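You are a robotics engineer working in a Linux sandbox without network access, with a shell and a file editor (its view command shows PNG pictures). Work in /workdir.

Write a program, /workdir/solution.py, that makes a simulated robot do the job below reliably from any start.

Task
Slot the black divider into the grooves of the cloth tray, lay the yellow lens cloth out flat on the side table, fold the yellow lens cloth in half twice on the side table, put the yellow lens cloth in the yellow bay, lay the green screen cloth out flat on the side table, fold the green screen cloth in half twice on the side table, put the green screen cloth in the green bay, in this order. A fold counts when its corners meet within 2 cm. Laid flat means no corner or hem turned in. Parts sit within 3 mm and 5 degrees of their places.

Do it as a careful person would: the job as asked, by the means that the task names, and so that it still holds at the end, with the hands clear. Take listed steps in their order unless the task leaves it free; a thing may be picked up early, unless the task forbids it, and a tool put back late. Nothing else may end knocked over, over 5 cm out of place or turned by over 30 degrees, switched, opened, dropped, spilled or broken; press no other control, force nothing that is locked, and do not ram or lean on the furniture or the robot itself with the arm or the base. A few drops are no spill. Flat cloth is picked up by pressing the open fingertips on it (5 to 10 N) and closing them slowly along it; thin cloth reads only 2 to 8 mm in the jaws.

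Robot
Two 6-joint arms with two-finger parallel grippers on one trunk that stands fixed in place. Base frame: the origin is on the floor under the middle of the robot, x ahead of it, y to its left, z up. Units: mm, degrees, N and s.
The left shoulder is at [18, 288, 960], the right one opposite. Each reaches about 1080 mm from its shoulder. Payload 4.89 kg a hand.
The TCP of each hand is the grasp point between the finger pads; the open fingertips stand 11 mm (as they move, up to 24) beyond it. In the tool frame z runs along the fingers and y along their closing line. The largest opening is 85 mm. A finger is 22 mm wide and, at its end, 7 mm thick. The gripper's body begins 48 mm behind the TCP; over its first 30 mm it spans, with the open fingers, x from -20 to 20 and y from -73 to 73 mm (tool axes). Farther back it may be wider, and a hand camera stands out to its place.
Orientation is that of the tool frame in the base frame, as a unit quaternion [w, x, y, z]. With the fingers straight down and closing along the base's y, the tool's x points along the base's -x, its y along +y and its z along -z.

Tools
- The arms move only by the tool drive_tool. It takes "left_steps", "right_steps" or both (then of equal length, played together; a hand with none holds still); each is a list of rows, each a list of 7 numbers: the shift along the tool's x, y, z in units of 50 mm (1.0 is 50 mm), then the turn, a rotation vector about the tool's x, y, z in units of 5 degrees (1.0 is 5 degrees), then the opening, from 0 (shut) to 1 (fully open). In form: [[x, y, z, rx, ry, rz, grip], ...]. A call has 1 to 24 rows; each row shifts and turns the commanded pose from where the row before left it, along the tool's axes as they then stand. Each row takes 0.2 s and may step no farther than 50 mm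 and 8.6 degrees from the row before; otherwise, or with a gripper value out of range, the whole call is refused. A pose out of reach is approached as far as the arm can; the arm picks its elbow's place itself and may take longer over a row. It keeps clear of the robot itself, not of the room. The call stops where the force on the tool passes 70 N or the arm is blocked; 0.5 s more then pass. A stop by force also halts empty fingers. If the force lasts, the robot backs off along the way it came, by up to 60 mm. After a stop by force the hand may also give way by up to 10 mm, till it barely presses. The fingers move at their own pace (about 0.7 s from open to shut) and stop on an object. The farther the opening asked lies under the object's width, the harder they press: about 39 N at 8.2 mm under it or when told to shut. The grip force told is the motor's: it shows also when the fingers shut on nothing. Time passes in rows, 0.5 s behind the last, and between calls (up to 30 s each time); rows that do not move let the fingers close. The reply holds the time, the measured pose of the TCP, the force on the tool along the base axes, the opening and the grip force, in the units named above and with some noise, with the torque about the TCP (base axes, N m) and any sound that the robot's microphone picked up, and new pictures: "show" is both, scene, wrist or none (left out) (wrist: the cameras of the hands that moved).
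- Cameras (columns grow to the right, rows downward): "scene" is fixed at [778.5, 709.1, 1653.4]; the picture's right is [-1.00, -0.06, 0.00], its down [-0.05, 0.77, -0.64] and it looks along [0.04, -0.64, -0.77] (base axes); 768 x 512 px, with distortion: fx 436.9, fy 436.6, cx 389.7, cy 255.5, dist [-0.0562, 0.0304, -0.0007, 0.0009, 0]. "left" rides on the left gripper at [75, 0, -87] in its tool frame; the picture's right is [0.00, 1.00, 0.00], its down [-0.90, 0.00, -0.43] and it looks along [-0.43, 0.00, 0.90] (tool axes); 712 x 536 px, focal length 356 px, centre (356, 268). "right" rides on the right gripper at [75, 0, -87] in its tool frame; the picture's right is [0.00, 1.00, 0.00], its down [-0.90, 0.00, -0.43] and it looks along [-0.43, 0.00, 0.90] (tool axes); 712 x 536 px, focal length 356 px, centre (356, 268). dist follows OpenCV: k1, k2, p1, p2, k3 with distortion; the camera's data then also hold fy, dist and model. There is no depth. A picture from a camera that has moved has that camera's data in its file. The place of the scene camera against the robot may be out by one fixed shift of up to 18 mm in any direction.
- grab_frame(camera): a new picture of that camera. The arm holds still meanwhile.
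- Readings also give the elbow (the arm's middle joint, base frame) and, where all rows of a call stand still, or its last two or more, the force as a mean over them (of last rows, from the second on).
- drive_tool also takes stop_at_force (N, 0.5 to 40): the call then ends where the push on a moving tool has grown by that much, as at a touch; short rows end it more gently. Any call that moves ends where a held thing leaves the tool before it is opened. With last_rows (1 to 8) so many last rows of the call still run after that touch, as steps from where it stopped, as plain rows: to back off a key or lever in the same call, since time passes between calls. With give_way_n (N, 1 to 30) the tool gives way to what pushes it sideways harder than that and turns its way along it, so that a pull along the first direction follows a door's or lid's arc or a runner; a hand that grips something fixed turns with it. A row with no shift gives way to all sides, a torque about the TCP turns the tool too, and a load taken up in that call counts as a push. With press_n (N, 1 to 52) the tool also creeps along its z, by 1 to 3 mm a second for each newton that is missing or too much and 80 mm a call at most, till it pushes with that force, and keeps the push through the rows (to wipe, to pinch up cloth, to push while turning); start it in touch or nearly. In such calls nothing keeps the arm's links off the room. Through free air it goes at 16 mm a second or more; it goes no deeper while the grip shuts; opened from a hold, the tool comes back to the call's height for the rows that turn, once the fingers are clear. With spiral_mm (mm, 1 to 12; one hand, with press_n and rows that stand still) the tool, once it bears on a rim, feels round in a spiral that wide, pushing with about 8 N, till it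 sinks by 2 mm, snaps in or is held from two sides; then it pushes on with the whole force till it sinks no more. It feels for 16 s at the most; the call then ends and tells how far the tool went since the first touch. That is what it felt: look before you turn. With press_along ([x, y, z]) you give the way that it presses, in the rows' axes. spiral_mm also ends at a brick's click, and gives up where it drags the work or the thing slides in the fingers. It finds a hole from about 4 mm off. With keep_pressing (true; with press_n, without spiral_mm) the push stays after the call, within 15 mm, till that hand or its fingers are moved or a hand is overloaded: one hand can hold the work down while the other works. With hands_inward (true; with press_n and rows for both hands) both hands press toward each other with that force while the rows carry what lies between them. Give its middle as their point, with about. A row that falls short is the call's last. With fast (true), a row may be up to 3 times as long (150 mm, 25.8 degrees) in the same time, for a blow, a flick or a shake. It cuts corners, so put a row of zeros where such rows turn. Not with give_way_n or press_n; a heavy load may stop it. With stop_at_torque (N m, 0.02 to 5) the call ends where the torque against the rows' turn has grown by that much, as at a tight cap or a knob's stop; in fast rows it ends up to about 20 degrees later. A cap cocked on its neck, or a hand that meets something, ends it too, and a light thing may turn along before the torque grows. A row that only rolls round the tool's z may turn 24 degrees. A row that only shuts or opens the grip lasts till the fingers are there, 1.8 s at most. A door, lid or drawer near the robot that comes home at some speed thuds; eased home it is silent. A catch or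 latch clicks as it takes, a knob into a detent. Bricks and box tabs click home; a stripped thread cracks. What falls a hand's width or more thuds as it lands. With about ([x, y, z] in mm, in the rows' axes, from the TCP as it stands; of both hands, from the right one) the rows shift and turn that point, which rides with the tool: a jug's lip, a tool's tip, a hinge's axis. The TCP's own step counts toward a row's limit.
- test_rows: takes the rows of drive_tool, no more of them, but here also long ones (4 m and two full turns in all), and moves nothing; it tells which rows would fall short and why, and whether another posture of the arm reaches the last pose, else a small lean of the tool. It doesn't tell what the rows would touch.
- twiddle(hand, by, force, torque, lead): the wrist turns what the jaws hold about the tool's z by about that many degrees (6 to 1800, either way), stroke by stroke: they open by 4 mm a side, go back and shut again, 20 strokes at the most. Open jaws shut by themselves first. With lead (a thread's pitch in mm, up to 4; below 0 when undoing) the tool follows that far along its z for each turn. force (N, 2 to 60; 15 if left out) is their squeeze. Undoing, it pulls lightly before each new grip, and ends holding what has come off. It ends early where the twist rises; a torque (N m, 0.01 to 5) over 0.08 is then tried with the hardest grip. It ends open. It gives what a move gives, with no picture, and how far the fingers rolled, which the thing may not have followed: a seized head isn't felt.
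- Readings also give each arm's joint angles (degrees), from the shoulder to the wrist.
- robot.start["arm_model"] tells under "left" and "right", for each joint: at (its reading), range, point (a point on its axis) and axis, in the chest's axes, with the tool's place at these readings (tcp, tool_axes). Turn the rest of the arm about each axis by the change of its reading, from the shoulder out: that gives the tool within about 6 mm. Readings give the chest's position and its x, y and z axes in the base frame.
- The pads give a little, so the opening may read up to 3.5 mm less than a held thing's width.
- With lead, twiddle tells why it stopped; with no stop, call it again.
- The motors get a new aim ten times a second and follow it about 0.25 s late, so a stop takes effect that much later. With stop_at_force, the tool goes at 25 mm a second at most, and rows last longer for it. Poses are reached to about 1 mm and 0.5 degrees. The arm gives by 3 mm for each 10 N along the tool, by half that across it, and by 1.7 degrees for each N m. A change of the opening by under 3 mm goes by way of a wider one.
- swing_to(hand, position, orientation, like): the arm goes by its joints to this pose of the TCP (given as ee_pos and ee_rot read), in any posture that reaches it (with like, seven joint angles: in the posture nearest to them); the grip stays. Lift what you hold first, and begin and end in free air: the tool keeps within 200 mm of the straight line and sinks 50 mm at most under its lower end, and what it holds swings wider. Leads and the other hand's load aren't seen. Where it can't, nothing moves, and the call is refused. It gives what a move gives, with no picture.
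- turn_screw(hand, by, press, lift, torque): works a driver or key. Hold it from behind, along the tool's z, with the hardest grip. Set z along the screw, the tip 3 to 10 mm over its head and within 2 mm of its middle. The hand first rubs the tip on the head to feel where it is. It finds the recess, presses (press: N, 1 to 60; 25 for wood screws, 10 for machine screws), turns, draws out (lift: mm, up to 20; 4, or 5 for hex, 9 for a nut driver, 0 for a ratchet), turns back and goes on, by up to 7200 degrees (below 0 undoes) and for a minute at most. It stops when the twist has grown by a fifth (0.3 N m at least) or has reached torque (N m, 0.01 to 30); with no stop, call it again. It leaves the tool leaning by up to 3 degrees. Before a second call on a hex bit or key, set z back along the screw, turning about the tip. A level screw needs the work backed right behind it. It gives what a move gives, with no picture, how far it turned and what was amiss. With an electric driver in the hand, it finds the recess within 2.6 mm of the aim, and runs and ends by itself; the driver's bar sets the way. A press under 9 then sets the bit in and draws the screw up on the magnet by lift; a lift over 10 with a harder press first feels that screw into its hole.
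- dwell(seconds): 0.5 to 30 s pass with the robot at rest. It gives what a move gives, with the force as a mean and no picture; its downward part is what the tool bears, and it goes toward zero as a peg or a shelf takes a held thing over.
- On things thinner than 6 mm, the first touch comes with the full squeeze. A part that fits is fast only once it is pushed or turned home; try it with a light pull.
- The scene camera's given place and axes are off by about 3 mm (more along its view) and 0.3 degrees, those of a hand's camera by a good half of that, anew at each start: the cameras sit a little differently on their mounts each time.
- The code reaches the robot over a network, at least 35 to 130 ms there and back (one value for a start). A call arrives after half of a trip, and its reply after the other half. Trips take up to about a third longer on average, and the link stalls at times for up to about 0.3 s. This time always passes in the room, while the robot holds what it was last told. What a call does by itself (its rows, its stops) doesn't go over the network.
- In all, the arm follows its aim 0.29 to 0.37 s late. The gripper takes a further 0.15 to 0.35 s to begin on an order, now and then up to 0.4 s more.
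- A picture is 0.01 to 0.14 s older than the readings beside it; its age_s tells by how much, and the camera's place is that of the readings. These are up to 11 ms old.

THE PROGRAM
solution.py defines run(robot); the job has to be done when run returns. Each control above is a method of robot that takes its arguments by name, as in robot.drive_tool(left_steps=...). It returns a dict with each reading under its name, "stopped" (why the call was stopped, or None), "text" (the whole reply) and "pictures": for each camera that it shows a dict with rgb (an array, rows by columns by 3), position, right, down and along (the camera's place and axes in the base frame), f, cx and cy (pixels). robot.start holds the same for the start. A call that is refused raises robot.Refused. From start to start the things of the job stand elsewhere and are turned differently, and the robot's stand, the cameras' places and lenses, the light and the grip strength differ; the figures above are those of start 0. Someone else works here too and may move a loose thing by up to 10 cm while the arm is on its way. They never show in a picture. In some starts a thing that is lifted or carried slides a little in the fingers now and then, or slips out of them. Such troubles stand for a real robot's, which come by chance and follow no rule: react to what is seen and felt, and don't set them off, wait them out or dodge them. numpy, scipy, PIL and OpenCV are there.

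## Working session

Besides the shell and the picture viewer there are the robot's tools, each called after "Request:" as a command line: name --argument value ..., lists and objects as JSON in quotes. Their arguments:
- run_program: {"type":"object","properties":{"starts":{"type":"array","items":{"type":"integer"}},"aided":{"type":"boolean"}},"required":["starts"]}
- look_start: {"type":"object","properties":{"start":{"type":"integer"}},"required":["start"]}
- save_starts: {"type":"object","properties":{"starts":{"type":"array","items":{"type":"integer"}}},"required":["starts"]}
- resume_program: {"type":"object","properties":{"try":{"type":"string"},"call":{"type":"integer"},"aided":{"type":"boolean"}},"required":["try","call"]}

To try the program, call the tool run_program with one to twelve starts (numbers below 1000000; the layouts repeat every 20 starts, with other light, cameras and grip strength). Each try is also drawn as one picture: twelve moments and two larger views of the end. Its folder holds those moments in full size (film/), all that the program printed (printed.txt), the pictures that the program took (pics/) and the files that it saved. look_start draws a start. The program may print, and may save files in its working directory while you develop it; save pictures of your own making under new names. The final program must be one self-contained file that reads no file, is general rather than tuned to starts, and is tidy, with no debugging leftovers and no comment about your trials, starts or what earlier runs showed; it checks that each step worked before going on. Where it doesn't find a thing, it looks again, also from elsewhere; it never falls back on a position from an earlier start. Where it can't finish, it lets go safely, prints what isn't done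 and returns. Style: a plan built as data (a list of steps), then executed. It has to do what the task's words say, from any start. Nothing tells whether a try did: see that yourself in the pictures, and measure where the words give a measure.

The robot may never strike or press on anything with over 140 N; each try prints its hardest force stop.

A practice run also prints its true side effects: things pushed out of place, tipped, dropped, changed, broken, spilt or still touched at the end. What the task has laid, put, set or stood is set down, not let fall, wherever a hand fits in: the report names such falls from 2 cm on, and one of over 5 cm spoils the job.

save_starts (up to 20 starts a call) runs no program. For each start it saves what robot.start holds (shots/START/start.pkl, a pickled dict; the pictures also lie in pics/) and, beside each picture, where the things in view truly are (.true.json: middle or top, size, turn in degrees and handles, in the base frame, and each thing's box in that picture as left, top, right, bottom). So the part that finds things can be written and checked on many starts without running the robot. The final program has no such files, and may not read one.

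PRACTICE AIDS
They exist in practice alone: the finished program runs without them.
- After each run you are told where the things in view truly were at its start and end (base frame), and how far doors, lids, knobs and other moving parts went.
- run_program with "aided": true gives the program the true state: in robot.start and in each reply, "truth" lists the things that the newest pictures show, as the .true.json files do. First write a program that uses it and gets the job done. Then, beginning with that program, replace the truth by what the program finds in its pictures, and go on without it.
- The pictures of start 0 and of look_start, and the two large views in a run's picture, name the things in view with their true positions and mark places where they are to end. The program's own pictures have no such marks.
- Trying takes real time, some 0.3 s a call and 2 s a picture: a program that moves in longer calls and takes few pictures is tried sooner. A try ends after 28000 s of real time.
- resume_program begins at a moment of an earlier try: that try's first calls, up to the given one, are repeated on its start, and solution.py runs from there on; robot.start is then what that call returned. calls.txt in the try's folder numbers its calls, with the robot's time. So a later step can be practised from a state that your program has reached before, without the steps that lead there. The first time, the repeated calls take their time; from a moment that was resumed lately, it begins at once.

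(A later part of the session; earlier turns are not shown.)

```bash
cd /workdir; ls; ls dev dev/old; wc -l dev/*.py; cat dev/core.py
```

```text
dev
pics
runs
shots
solution.py
start0
dev:
cloth.py
cloth_010.py
core.py
corners.py
dbg.py
exp1.py
exp2.py
exp3.py
exp4.py
exp5.py
exp6.py
g.png
g2.png
grid.py
lib0.py
m0.png
m12.png
m18.png
m6.png
mont.py
old
slide.py
stats.py
sum.py
table.py
vis.py

dev/old:
cloth.py
core.py
dbg.py
   424 dev/cloth.py
   389 dev/cloth_010.py
   309 dev/core.py
    22 dev/corners.py
    63 dev/dbg.py
    69 dev/exp1.py
   133 dev/exp2.py
    96 dev/exp3.py
    36 dev/exp4.py
    54 dev/exp5.py
    27 dev/exp6.py
    12 dev/grid.py
    61 dev/lib0.py
    11 dev/mont.py
     9 dev/slide.py
    13 dev/stats.py
    16 dev/sum.py
   212 dev/table.py
    25 dev/vis.py
  1981 total
"""Slot the divider into the cloth tray, then lay out, fold and stow the yellow and the green cloth.

Lengths are in mm and angles in degrees, in the robot's base frame; heights are above the side table.
"""
import itertools
import re
from collections import Counter, namedtuple
from functools import partial

import cv2
import numpy as np
from scipy.spatial.transform import Rotation

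HANDS = ("left", "right")
SIDE = {"left": 1.0, "right": -1.0}
OTHER = {"left": "right", "right": "left"}
UP = np.array([0.0, 0.0, 1.0])
FULL_GAP = 85.0
TIP = 24.0  # closed fingertips beyond the TCP
HELD = 0.7  # the jaws hold something when they stay this much wider than asked


class Setback(Exception):
    """A step did not work out; it can be tried again."""


# ---------------------------------------------------------------- geometry

def norm(v):
    return np.linalg.norm(v, axis=-1)


def unit(v):
    v = np.asarray(v, float)
    return v / max(norm(v), 1e-9)


def heading(v):
    return float(np.degrees(np.arctan2(v[1], v[0])))


def toward(angle):
    return np.array([np.cos(np.radians(angle)), np.sin(np.radians(angle))])


def wrap(angle, period=360.0):
    return (angle + period / 2) % period - period / 2


def across(v):
    return np.array([-v[1], v[0]])


def jaw_yaw(line, near):
    """The yaw nearest to near at which the jaws close along the line."""
    return near + wrap(heading(line) - 90 - near, 180)


def tool_axes(yaw, lean=(0.0, 0.0)):
    """Fingers down, turned by yaw; lean is the way the fingertips slant, a level vector in degrees."""
    slant = Rotation.from_rotvec([lean[1], -lean[0], 0.0], degrees=True)
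    return (slant * Rotation.from_euler("z", yaw, degrees=True)).as_matrix() @ np.diag([-1.0, 1.0, -1.0])


def fit_line(points):
    middle = points.mean(0)
    way = np.linalg.svd(points - middle, full_matrices=False)[2][0]
    return middle, way * np.sign(way @ (points[-1] - points[0]))


def crossing(first, second):
    (p, u), (q, v) = first, second
    return p + u * np.linalg.lstsq(np.stack([u, -v], 1), q - p, rcond=None)[0][0]


def patch(middle, way, length, width):
    """Points that cover a rectangle."""
    a, b = np.meshgrid(np.arange(-length / 2, length / 2 + 1, 2), np.arange(-width / 2, width / 2 + 1, 2))
    return middle + a.reshape(-1, 1) * way + b.reshape(-1, 1) * across(way)


def fit_quad(border):
    """Where the four sides of an outline cross: near right, far right, far left, near left."""
    box = cv2.boxPoints(cv2.minAreaRect(border.astype(np.float32))).astype(float)
    if cv2.contourArea(box.astype(np.float32), True) < 0:
        box = box[::-1]
    for reach in (25, 8):
        lines = []
        for a, b in zip(box, np.roll(box, -1, 0)):
            way = unit(b - a)
            share = (border - a) @ way / max(norm(b - a), 1.0)
            near = border[(abs(share - 0.5) < 0.4) & (abs((border - a) @ across(way)) < reach)]
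            if len(near) > 20:
                line = cv2.fitLine(near.astype(np.float32), cv2.DIST_HUBER, 0, 0.01, 0.01).ravel()
                a, way = line[2:], line[:2]
            lines.append((a, way))
        box = np.array([crossing(lines[k - 1], lines[k]) for k in range(4)], float)
    return np.roll(box, -np.argmin(box.sum(1)), 0)


class Box(namedtuple("Box", "middle way length width")):
    """A level rectangle; way runs along its length."""

    @classmethod
    def around(cls, points):
        middle, (a, b), angle = cv2.minAreaRect(np.asarray(points, np.float32))
        return cls(np.array(middle), toward(angle + 90 * (b > a)), max(a, b) + 1, min(a, b) + 1)

    def holds(self, points, margin=0.0):
        offset = points - self.middle
        return (abs(offset @ self.way) < self.length / 2 + margin) & (abs(offset @ across(self.way)) < self.width / 2 + margin)


# ---------------------------------------------------------------- arms

class Arms:
    """Both arms, moved by poses in the base frame. A pose is a TCP position and the tool's axes."""

    def __init__(self, robot):
        self.robot = robot
        self.now = dict(robot.start)
        self.grip = {h: min(self.gap(h), FULL_GAP) for h in HANDS}
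        self.grip = {h: (0.0 if self.now[h + "_gripper_force"] > 5 else self.grip[h]) for h in HANDS}  #D
        self.aim = {h: self.measured(h) for h in HANDS}  #D
        chest, axes = np.array(self.now["chest position"]), np.array(self.now["chest axes"])
        self.base = {h: chest + np.array(self.now["arm_model"][h]["point"][0]) @ axes for h in HANDS}

    def measured(self, hand):
        w, x, y, z = self.now[hand + "_ee_rot"]
        return np.array(self.now[hand + "_ee_pos"], float), Rotation.from_quat([x, y, z, w]).as_matrix()

    def gap(self, hand):
        return self.now[hand + "_finger_gap"]

    def holds(self, hand):
        return self.gap(hand) > self.grip[hand] + HELD

    def tip(self, hand):
        p, axes = self.measured(hand)
        return p + TIP * axes[:, 2]

    def shifted(self, hand, shift):
        p, axes = self.measured(hand)
        return p + shift, axes

    def yaw(self, hand):
        axes = self.measured(hand)[1]
        slant = Rotation.align_vectors([-UP], [axes[:, 2]])[0].as_matrix()
        return heading(-(slant @ axes)[:, 0])

    def span(self, hand, p, axes):
        """How far upper arm and forearm have to stretch for this pose."""
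        wrist = p - 242.0 * axes[:, 2] - self.base[hand]
        bearing = heading(wrist) + SIDE[hand] * np.degrees(np.arcsin(min(134.0 / norm(wrist[:2]), 1.0)))
        out = np.append(toward(bearing), 0.0)
        link = unit(np.cross(axes[:, 2], np.cross(UP, out)))
        wrist = wrist - 100.0 * link * np.sign(link @ out)
        return float(np.hypot(wrist @ out, wrist[2]))

    def pose(self, hand, tip, yaw, level_jaws=False, lean=(0.0, 0.0)):
        """The most upright pose with the closed fingertips at tip, or None if that is out of reach."""
        tip = np.asarray(tip, float)
        way = unit((tip - self.base[hand])[:2])
        if level_jaws:
            way = toward(yaw) * np.sign(toward(yaw) @ way)
        for slant in range(46):
            axes = tool_axes(yaw, way * slant + lean)
            p = tip - TIP * axes[:, 2]
            if self.span(hand, p, axes) < 800.0:
                return p, axes
        return None

    def drive(self, rows, show="none", **options):
        """Play rows for one or both hands; gives the reply and the number of rows that were played."""
        count = max(len(steps) for steps in rows.values())
        for first in range(0, count, 24):
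            reply = self.robot.drive_tool(show=show if first + 24 >= count else "none", **options,
                                          **{h + "_steps": steps[first:first + 24] for h, steps in rows.items()})
            dcall(self, reply, rows)  #D
            self.now.update(reply)
            if reply["stopped"]:
                row = re.search(r"row (\d+)", reply["stopped"])
                count = min(count, first + (int(row.group(1)) if row else 1))
                break
        self.grip.update({h: steps[-1][6] * FULL_GAP for h, steps in rows.items()})
        return reply, count

    def rows(self, stages, step, turn, gaps):
        """Rows through the stages, easing into the last, and the stage that each row belongs to."""
        hands = [h for h in HANDS if any(h in stage for stage in stages)]
        at = {h: self.measured(h) for h in hands}
        rows, owner = {h: [] for h in hands}, []
        for index, stage in enumerate(stages):
            goal = {h: stage.get(h, at[h]) for h in hands}
            turns = {h: Rotation.from_matrix(at[h][1].T @ goal[h][1]).as_rotvec(degrees=True) for h in hands}
            length = max(norm(goal[h][0] - at[h][0]) for h in hands)
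            count = int(np.ceil(max(length / step, max(map(norm, turns.values())) / turn, 0.01)))
            shares = [1.0] * count + [0.3] * int(index == len(stages) - 1 and length / count > 12)
            owner += [index] * len(shares)
            for h in hands:
                axes, grip = at[h][1], gaps.get(h, self.grip[h]) / FULL_GAP
                for share in np.array(shares) / sum(shares):
                    shift = axes.T @ (goal[h][0] - at[h][0]) * share
                    rows[h].append([float(v) for v in (*shift / 50, *turns[h] * share / 5, grip)])
                    axes = axes @ Rotation.from_rotvec(turns[h] * share, degrees=True).as_matrix()
            at = goal
        self.aim.update(at)  #D
        return rows, owner

    def move(self, *stages, step=45.0, turn=8.4, rest=0, gaps=None, holding=(), **options):
        """Each stage maps hands to poses; the hands pass through the stages together."""
        if any(pose is None for stage in stages for pose in stage.values()):
            raise Setback("a place is out of reach")
        for _ in range(4):
            rows, owner = self.rows(stages, step, turn, gaps or {})
            reply, played = self.drive({h: r + [[0.0] * 6 + r[-1][6:]] * rest for h, r in rows.items()}, **options)
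            if not all(map(self.holds, holding)):
                raise Setback("the grip was lost")
            if "left the tool" not in (reply["stopped"] or ""):
                break
            stages = stages[owner[min(played, len(owner)) - 1]:]
        if reply["stopped"] and "stop_at_force" not in options and "left the tool" not in reply["stopped"]:
            raise Setback("an arm was stopped: " + reply["stopped"])
        return reply

    def fingers(self, gaps, **options):
        """One still row for each opening."""
        return self.drive({h: [[0.0] * 6 + [float(g) / FULL_GAP] for g in np.atleast_1d(gap)] for h, gap in gaps.items()}, **options)[0]

    def pictures(self, poses, **options):
        """Go to the poses and take a picture with each of those hands."""
        shots = self.move(poses, rest=1, show="wrist", **options)["pictures"]
        return [shots[h] if h in shots else self.robot.grab_frame(camera=h)["pictures"][h] for h in poses]


# ---------------------------------------------------------------- pictures

ORIGIN = np.array([480.0, -660.0])
SHAPE = (680, 1320)
GRID = np.stack(np.meshgrid(np.arange(SHAPE[0]), np.arange(SHAPE[1]), indexing="ij"), -1) + ORIGIN
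COLOURS = {"yellow": (36, 64, 0.54, 0.15), "green": (95, 170, 0.25, 0.08)}  # hue range, least saturation and value


def cell(points):
    index = np.round(np.asarray(points) - ORIGIN).astype(int)
    return np.clip(index[..., 0], 0, SHAPE[0] - 1), np.clip(index[..., 1], 0, SHAPE[1] - 1)


def sample(picture, points):
    """The colours that a hand camera sees at a 2-d array of points, and where the open fingers leave them in view."""
    offset = points - np.asarray(picture["position"])
    depth = np.maximum(offset @ picture["along"], 1.0)
    x, y = offset @ picture["right"] / depth, offset @ picture["down"] / depth
    column, row = (picture["f"] * x + picture["cx"]).astype(np.float32), (picture["f"] * y + picture["cy"]).astype(np.float32)
    rows, columns = picture["rgb"].shape[:2]
    fingers = (y > 0.66) | (y > 0.11 + 0.7 * np.maximum(abs(x) - 0.47, 0)) & (abs(x) > 0.3 + 0.6 * np.maximum(y - 0.33, 0))
    seen = (column > 2) & (column < columns - 3) & (row > 2) & (row < rows - 3) & ~fingers
    return cv2.remap(picture["rgb"], column, row, cv2.INTER_LINEAR), seen


def grown(mask, radius):
    """A mask widened by a radius, or narrowed by a negative one."""
    disc = cv2.getStructuringElement(cv2.MORPH_ELLIPSE, (2 * abs(radius) + 1,) * 2)
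    return (cv2.dilate if radius > 0 else cv2.erode)(mask.astype(np.uint8), disc) > 0


def regions(mask, least):
    """The connected regions of at least that area, largest first."""
    count, labels, stats, _ = cv2.connectedComponentsWithStats(mask.astype(np.uint8))
    areas = stats[:, cv2.CC_STAT_AREA]
    return [labels == k for k in sorted(range(1, count), key=lambda k: -areas[k]) if areas[k] >= least]


def outline(region):
    """A region's border, counter-clockwise, a point every millimetre."""
    contours = cv2.findContours(region.astype(np.uint8), cv2.RETR_EXTERNAL, cv2.CHAIN_APPROX_NONE)[0]
    points = max(contours, key=cv2.contourArea)[:, 0, ::-1] + ORIGIN
    if cv2.contourArea(points.astype(np.float32), True) < 0:
        points = points[::-1]
    points = (np.roll(points, 1, 0) + 2 * points + np.roll(points, -1, 0)) / 4
    closed = np.vstack([points, points[:1]])
    length = np.append(0, np.cumsum(norm(np.diff(closed, axis=0))))
    return np.stack([np.interp(np.arange(0, length[-1], 1.0), length, closed[:, k]) for k in (0, 1)], 1)


class TopView:
    """A picture redrawn on the level plane at z, a pixel to the millimetre."""

    def __init__(self, picture, z):
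        self.rgb, self.seen = sample(picture, np.dstack([GRID, np.full(SHAPE, z)]))
        smooth = cv2.GaussianBlur(self.rgb, (0, 0), 0.8).astype(np.float32) / 255
        self.hue, self.saturation, self.value = cv2.split(cv2.cvtColor(smooth, cv2.COLOR_RGB2HSV))
        warm = (self.hue > 12) & (self.hue < 42) & (self.saturation > 0.16) & (self.saturation < 0.54)
        self.light = np.percentile(self.value[warm], 80) if warm.any() else 1.0
        lit = warm & (self.value > 0.9 * self.light)
        tint = np.median(self.saturation[lit]) if lit.any() else 0.3
        self.wood = warm & self.seen & (self.saturation > 0.7 * tint) & (self.value > 0.45 * self.light)

    def colour(self, name):
        low, high, saturation, value = COLOURS[name]
        return (self.hue > low) & (self.hue < high) & (self.saturation > saturation) & (self.value > value)

    def dark(self):
        return self.seen & (self.value < 0.5 * self.light) & (self.saturation * self.value < 0.12 * self.light) & ~self.colour("green")


def agreed(views, masks):
    """Where all the views that see a place have it in their masks."""
    return np.any([v.seen for v in views], 0) & np.all([mask | ~v.seen for v, mask in zip(views, masks)], 0)
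```

```bash
cd /workdir; cat dev/table.py; cat dev/dbg.py
```

```text
# ---------------------------------------------------------------- table and tray

TRAY = (340.0, 168.0)
BAY = 162.0
FLOOR, RIM = 4.0, 40.0
VANTAGES = ((690, 190, 0), (760, 320, 20), (640, 120, -20), (720, 250, 60))  # ahead, aside and higher


class Table:
    """The side table: its height, its front edge, the tray on it and what else takes up room there."""

    def __init__(self, arms):
        self.arms = arms
        self.z = None
        self.taken = np.zeros(SHAPE, bool)

    def at(self, hand, place, height, yaw, **options):
        return self.arms.pose(hand, [*place, self.z + height], yaw, **options)

    def aside(self, hand):
        return self.at(hand, (self.edge + 10, self.spot + SIDE[hand] * 340), 260, 0)

    def height(self, hand):
        return self.arms.tip(hand)[2] - self.z

    def overviews(self):
        """Pairs of pictures of the whole table, each from another place."""
        for ahead, aside, higher in VANTAGES:
            poses = {h: self.arms.pose(h, [ahead, SIDE[h] * aside, self.arms.base[h][2] + 170 + higher], 0) for h in HANDS}
            yield self.arms.pictures(poses, gaps=dict.fromkeys(HANDS, FULL_GAP))

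    def survey(self):
        for pictures in self.overviews():
            self.z = self.level_of(pictures)
            views = [TopView(picture, self.z) for picture in pictures]
            top = regions(grown(np.any([v.wood & (v.value > 0.8 * v.light) for v in views], 0), -3), 40000)
            self.tray = self.find_tray(views)
            if top and self.tray:
                break
        else:
            raise Setback("the table with the tray is not in view")
        top = grown(top[0], 3)
        self.edge = float(np.median(GRID[top.argmax(0), 0, 0][top.any(0)])) - 0.5
        self.top = (GRID[..., 0] > self.edge) & Box.around(GRID[top]).holds(GRID)
        self.note(views)
        self.tray_hand = "right" if self.tray.middle[1] < 0 else "left"
        self.spot = self.find_spot()
        self.feel_height()
        say("TABLE z %.1f edge %.1f spot %.0f" % (self.z, self.edge, self.spot), self.tray)  #D

    @staticmethod
    def level_of(pictures):
        """The height at which two pictures match best."""
        def match(z):
            grid = GRID[::4, ::4]
            (a, seen), (b, also) = (sample(picture, np.dstack([grid, np.full(grid.shape[:2], z)])) for picture in pictures)
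            a, b = (cv2.Laplacian(cv2.GaussianBlur(np.log(rgb + 10.0), (0, 0), 1.5), -1)[grown(seen & also, -5)] for rgb in (a, b))
            return (a * b).sum() / np.sqrt((a * a).sum() * (b * b).sum() + 1e-9)
        rough = max(np.arange(600.0, 950.0, 8.0), key=match)
        return max(rough + np.arange(-7.0, 8.0), key=match)

    def feel_height(self):
        hand, place = OTHER[self.tray_hand], np.array([self.edge + 30, self.clear_place(50, 50)])
        self.arms.move({hand: self.at(hand, place, 35, 0)}, gaps={hand: 0.0})
        if not self.arms.move({hand: self.at(hand, place, -25, 0)}, step=3, stop_at_force=4)["stopped"]:
            raise Setback("the table was not felt where it was seen")
        self.arms.fingers({hand: [0.0] * 3}, press_n=3)
        say("  seen z", self.z)  #D
        self.z = self.arms.tip(hand)[2]
        self.arms.move({hand: self.at(hand, place, 120, 0)}, {hand: self.aside(hand)})

    def note(self, views):
        """Keep track of the things, other than the two cloths, that lie on the table."""
        things = agreed(views, [~v.wood & ~grown(v.colour("yellow") | v.colour("green"), 8) for v in views])
        self.taken &= ~np.any([v.wood for v in views], 0)
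        self.taken |= grown(grown(things & self.top, -3), 3)
        self.cloths = agreed(views, [v.colour("yellow") | v.colour("green") for v in views])

    def in_the_way(self):
        return self.taken | self.tray.holds(GRID)

    def clear_place(self, depth, length):
        """The y, nearest to the work spot, of a free stretch along the front edge."""
        strip = (GRID[:, 0, 0] > self.edge + 6) & (GRID[:, 0, 0] < self.edge + depth)
        busy = (self.in_the_way() | self.cloths | ~self.top)[strip].any(0)
        free = GRID[0, np.convolve(busy, np.ones(length), "same") == 0, 1]
        if not len(free):
            raise Setback("there is no room along the table's edge")
        return float(free[np.argmin(abs(free - self.spot))])

    def find_spot(self):
        """The y of the work spot: as far from the tray as the nearest wide thing beyond it allows."""
        strip = (GRID[:, 0, 0] > self.edge + 20) & (GRID[:, 0, 0] < self.edge + 250)
        wide = grown(grown(self.taken, -40), 40) | ~self.top
        away = -SIDE[self.tray_hand] * (GRID[0, :, 1] - self.tray.middle[1])
        room = away[wide[strip].any(0) & (away > 200)].min(initial=700)
        return float(self.tray.middle[1] - SIDE[self.tray_hand] * (room - 158))

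    @staticmethod
    def find_tray(views):
        """The pair of a yellow and a green square that lie side by side; way points to the green one."""
        found = []
        for view in views:
            squares = [[(Box.around(GRID[r]), r.sum()) for r in regions(view.colour(colour), 9000)] for colour in COLOURS]
            for (yellow, filled), (green, also) in itertools.product(*squares):
                line = green.middle - yellow.middle
                ragged = 2 - filled / (yellow.length * yellow.width) - also / (green.length * green.width)
                found.append((abs(norm(line) - TRAY[0] / 2) / 50 + 3 * ragged, (yellow.middle + green.middle) / 2, unit(line)))
        cost, middle, way = min(found, key=lambda pair: pair[0], default=(9, None, None))
        return Box(middle, way, *TRAY) if cost < 1.2 else None

    def tray_yaw(self):
        """The yaw at which the jaws close along the tray, with the camera on the side away from the work spot."""
        return jaw_yaw(self.tray.way, -SIDE[self.tray_hand] * 90)

    def over_tray(self, yaw, **options):
        hand = self.tray_hand
        return self.arms.pictures({hand: self.at(hand, self.tray.middle + 25 * toward(yaw), 165, yaw)}, **options)[0]

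    def sight_tray(self, yaw, **options):
        """The tray as the hand's camera sees it from above, by the rectangle of its two bay floors."""
        for _ in range(3):
            picture = self.over_tray(yaw, **options)
            view = TopView(picture, self.z + FLOOR)
            tray = self.find_tray([view])
            if tray is None:
                break
            floors = [r for colour in COLOURS for r in regions(view.colour(colour), 9000) if tray.holds(GRID[r].mean(0))]
            quad = fit_quad(np.vstack([outline(floor) for floor in floors]))
            sides = np.roll(quad, -1, 0) - quad
            way = unit(sum(side * np.sign(side @ tray.way) for side in sides if abs(unit(side) @ tray.way) > 0.7))
            moved, self.tray = norm(quad.mean(0) - self.tray.middle), Box(quad.mean(0), way, *TRAY)
            if moved < 15:
                return picture
        raise Setback("the tray is not where it was")

    def measure_tray(self):
        """Two looks from opposite ways give the tray's true place and the camera's own error."""
        hand, yaw, seen = self.tray_hand, self.tray_yaw(), []
        for turn in (yaw + SIDE[hand] * 180, yaw):
            self.arms.move({hand: self.at(hand, self.tray.middle, 165, yaw + SIDE[hand] * 90)}, gaps={hand: FULL_GAP})
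            self.sight_tray(turn)
            seen.append(self.tray)
        error = (seen[1].middle - seen[0].middle) / 2
        if norm(error) > 6:
            raise Setback("the tray moved while it was measured")
        self.camera_error = self.arms.measured(hand)[1].T @ np.append(error, 0)
        self.tray = self.tray._replace(middle=self.tray.middle - error)
        say("TRAY", self.tray, "error", self.camera_error)  #D

    def bay(self, colour):
        return self.tray.middle + self.tray.way * (TRAY[0] / 4) * (1 if colour == "green" else -1)


# ---------------------------------------------------------------- divider and its stand

PLATE = (160.0, 46.0)
PLATE_TOP = FLOOR + PLATE[1]
STAND = (168.0, 40.0, 14.0)


def dark_bars(view, widest):
    """Dark regions as long as the divider, or as the slot in its stand; largest first."""
    boxes = [Box.around(GRID[region]) for region in regions(view.dark(), 250)]
    return [box for box in boxes if 0.72 < box.length / PLATE[0] < 1.25 and box.width < widest]


def home_in(table, hand, bar, height, near, widest):
    """Look straight down along a dark bar, from the pose above its grip, till it stays put."""
    for _ in range(3):
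        yaw = jaw_yaw(across(bar.way), near)
        picture, = table.arms.pictures({hand: table.at(hand, bar.middle, height + 110, yaw)}, gaps={hand: FULL_GAP})
        found = dark_bars(TopView(picture, table.z + height), widest)
        dbars(picture, table.z + height, found)  #D
        if not found:
            break
        before, bar = bar, min(found, key=lambda box: norm(box.middle - bar.middle) - 2 * box.width)
        if norm(bar.middle - before.middle) < 10 and abs(bar.way @ before.way) > 0.995:
            return bar
    return None


class Divider:
    def __init__(self, table):
        self.table, self.arms = table, table.arms
        self.place = None

    def find(self):
        """The divider's outline from above, and the height of its middle if it lies on its side."""
        table = self.table
        for pictures in table.overviews():
            table.note([TopView(picture, table.z) for picture in pictures])
            seen = [bar for picture in pictures for bar in dark_bars(TopView(picture, table.z + 25), 75)]
            for rough in sorted(seen, key=lambda box: -box.width)[:2]:
                self.arms.move({OTHER[self.hand]: table.aside(OTHER[self.hand])})
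                bar = home_in(table, self.hand, rough, PLATE_TOP, table.tray_yaw(), 75)
                if bar:
                    return (bar, None) if bar.width < 12 else self.measure_fallen(bar)
        raise Setback("the divider is not in view")

    def measure_fallen(self, bar):
        table, yaw = self.table, jaw_yaw(across(bar.way), self.table.tray_yaw())
        places = [bar.middle + 30 * toward(yaw) + side * 45 * across(bar.way) for side in (1, -1)]
        pictures = [self.arms.pictures({self.hand: table.at(self.hand, place, 190, yaw)})[0] for place in places]
        found = []
        for height in np.arange(2.0, 70.0, 6.0):
            views = [TopView(picture, table.z + height) for picture in pictures]
            both = views[0].dark() & views[1].dark() & bar.holds(GRID, 50)
            found += [(region.sum() / (height + 400) ** -2 ** 0, height, region) for region in regions(both, 500)[:1]]
        raise Setback("unfinished")

import os, time, sys, pickle
START=int(os.getcwd().split('start')[-1].split('_')[0]) if 'start' in os.getcwd() else -1
import builtins
_LOG=open('log.txt','a',buffering=1) if START>=0 else sys.stdout
def print(*a,**k): builtins.print(*a,file=_LOG)
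def say(*a): print(*a)
_T0=time.time(); _N=[0]
_call=Arms.call
def _dcall(self,name,**k):
    t=time.time(); r=_call(self,name,**k); _N[0]+=name!='grab_frame'
    s='#%d %s %.1fs clk %.1f'%(_N[0],name[:5],time.time()-t,r.get('clock',0))
    for h in HANDS:
        if h+'_steps' in k:
            e=np.linalg.norm(np.array(r[h+'_ee_pos'])-self.aim[h][0])
            s+=' %s[%d] %s e%.0f F%s g%.1f'%(h[0].upper(),len(k[h+'_steps']),np.round(r[h+'_ee_pos']).astype(int).tolist(),e,r[h+'_force'],r[h+'_finger_gap'])
    if r.get('stopped'): s+=' STOP '+str(r['stopped'])[11:60]
    lines=[l for l in r['text'].split('\n') if not any(l.startswith(p) for p in('clock','left_','right_','chest','left joints','right joints','stopped in'))]
    if lines: s+=' || '+' '.join(lines)[:200]
    if name!='grab_frame': print(s)
    return r
Arms.call=_dcall
_K=[0]
def dsave(name,rgb,border=None,marks=(),box=((560,1060),(-400,300)),text=''):
    im=np.ascontiguousarray(rgb[:,:,::-1]).copy()
    px=lambda p:(int(round(p[1]-ORIGIN[1])),int(round(p[0]-ORIGIN[0])))
    if border is not None:
        for p in border[::4]: cv2.circle(im,px(p),0,(0,0,255),-1)
    for p,d,c in marks:
        cv2.circle(im,px(p),4,c,1)
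        if d is not None: cv2.line(im,px(p),px(p+d*18),c,1)
    (x0,x1),(y0,y1)=box
    im=im[int(x0-ORIGIN[0]):int(x1-ORIGIN[0]),int(y0-ORIGIN[1]):int(y1-ORIGIN[1])][::-1,::-1].copy()
    cv2.putText(im,text,(4,im.shape[0]-8),0,0.55,(0,0,0),3); cv2.putText(im,text,(4,im.shape[0]-8),0,0.55,(255,255,255),1)
    _K[0]+=1; cv2.imwrite('d%02d_%s_%d.png'%(_K[0],name,START),im)
def dpic(name,pic):
    _K[0]+=1; cv2.imwrite('d%02d_%s_%d.png'%(_K[0],name,START),pic['rgb'][:,:,::-1])
def dtruth(arms,key):
    for o in arms.now.get('truth') or []:
        if key in o['name']: print('   T',o['name'],o.get('centre'),o.get('corners'),o.get('top_z'))

class TimeUp(Exception): pass
LIMIT=1300
def dtime():
    if time.time()-_T0>LIMIT: raise TimeUp()
def dview(arms,v,name):
    good=sorted(v.corners,key=lambda c:c.flaw)[:4]
    sides,miss,stray=v.misfit()
    dsave(name,v.tops[0],v.border[::3],[(c.at,c.out,(255,0,0) if c.flaw<2.5 else (0,0,255)) for c in v.corners],box=((590,990),(-370,170)),text='s%.0f m%.0f y%.0f '%(v.side,miss.max(),stray)+' '.join('%.1f'%c.flaw for c in good))
    print('  view d%02d'%_K[0],name,'side %.0f'%v.side,'sides',np.round(sides).astype(int).tolist(),'miss',np.round(miss,1).tolist(),'stray %.1f'%stray)
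    print('     C',[(np.round(c.at).astype(int).tolist(),'f%.1f a%.0f b%.1f c%.1f'%(c.flaw,c.angle,c.blunt,c.creased),c.straight) for c in good])
    for i,t in enumerate(v.tops): cv2.imwrite('t%02d_%d.jpg'%(_K[0],i),t[:,:,::-1],[1,95])
    dtruth(arms,'n cloth' if v.border is None else '')if 0 else None
    for o in arms.now.get('truth') or []:
        if 'corners' in o and 'micro' not in o['name'] and abs(o['centre'][1]-v.middle[1])<100: print('     T',o['name'][:6],o['corners'],o['top_z'])
def dshots(arms,name,cams):
    for c in cams: dpic(name+c[0],arms.picture(c))
def dside(w,hand):
    o=OTHER[hand]; arms=w.arms; t=arms.tip(hand); way=toward(-SIDE[o]*50); ax=tool_axes(-SIDE[o]*50,way*62)
    r=arms.move({o:(np.array([*(t[:2]-way*190),TABLE+200]),ax)},show='wrist',gaps={o:85}); p=dict(r['pictures'][o]); p['rgb']=p['rgb'][::-1,::-1][:,156:556]; dpic('side',p)
    arms.move({o:w.aside(o)})
def dclose(w,hand,c,name,z=120,yaw=0):
    r=w.arms.move({OTHER[hand]:w.aside(OTHER[hand]),hand:w.at(hand,c+toward(yaw)*25,z,yaw)},show='wrist',gaps={hand:85},rest=1); p=dict(r['pictures'][hand]); p['rgb']=p['rgb'][::-1,::-1]; dpic(name,p)
```

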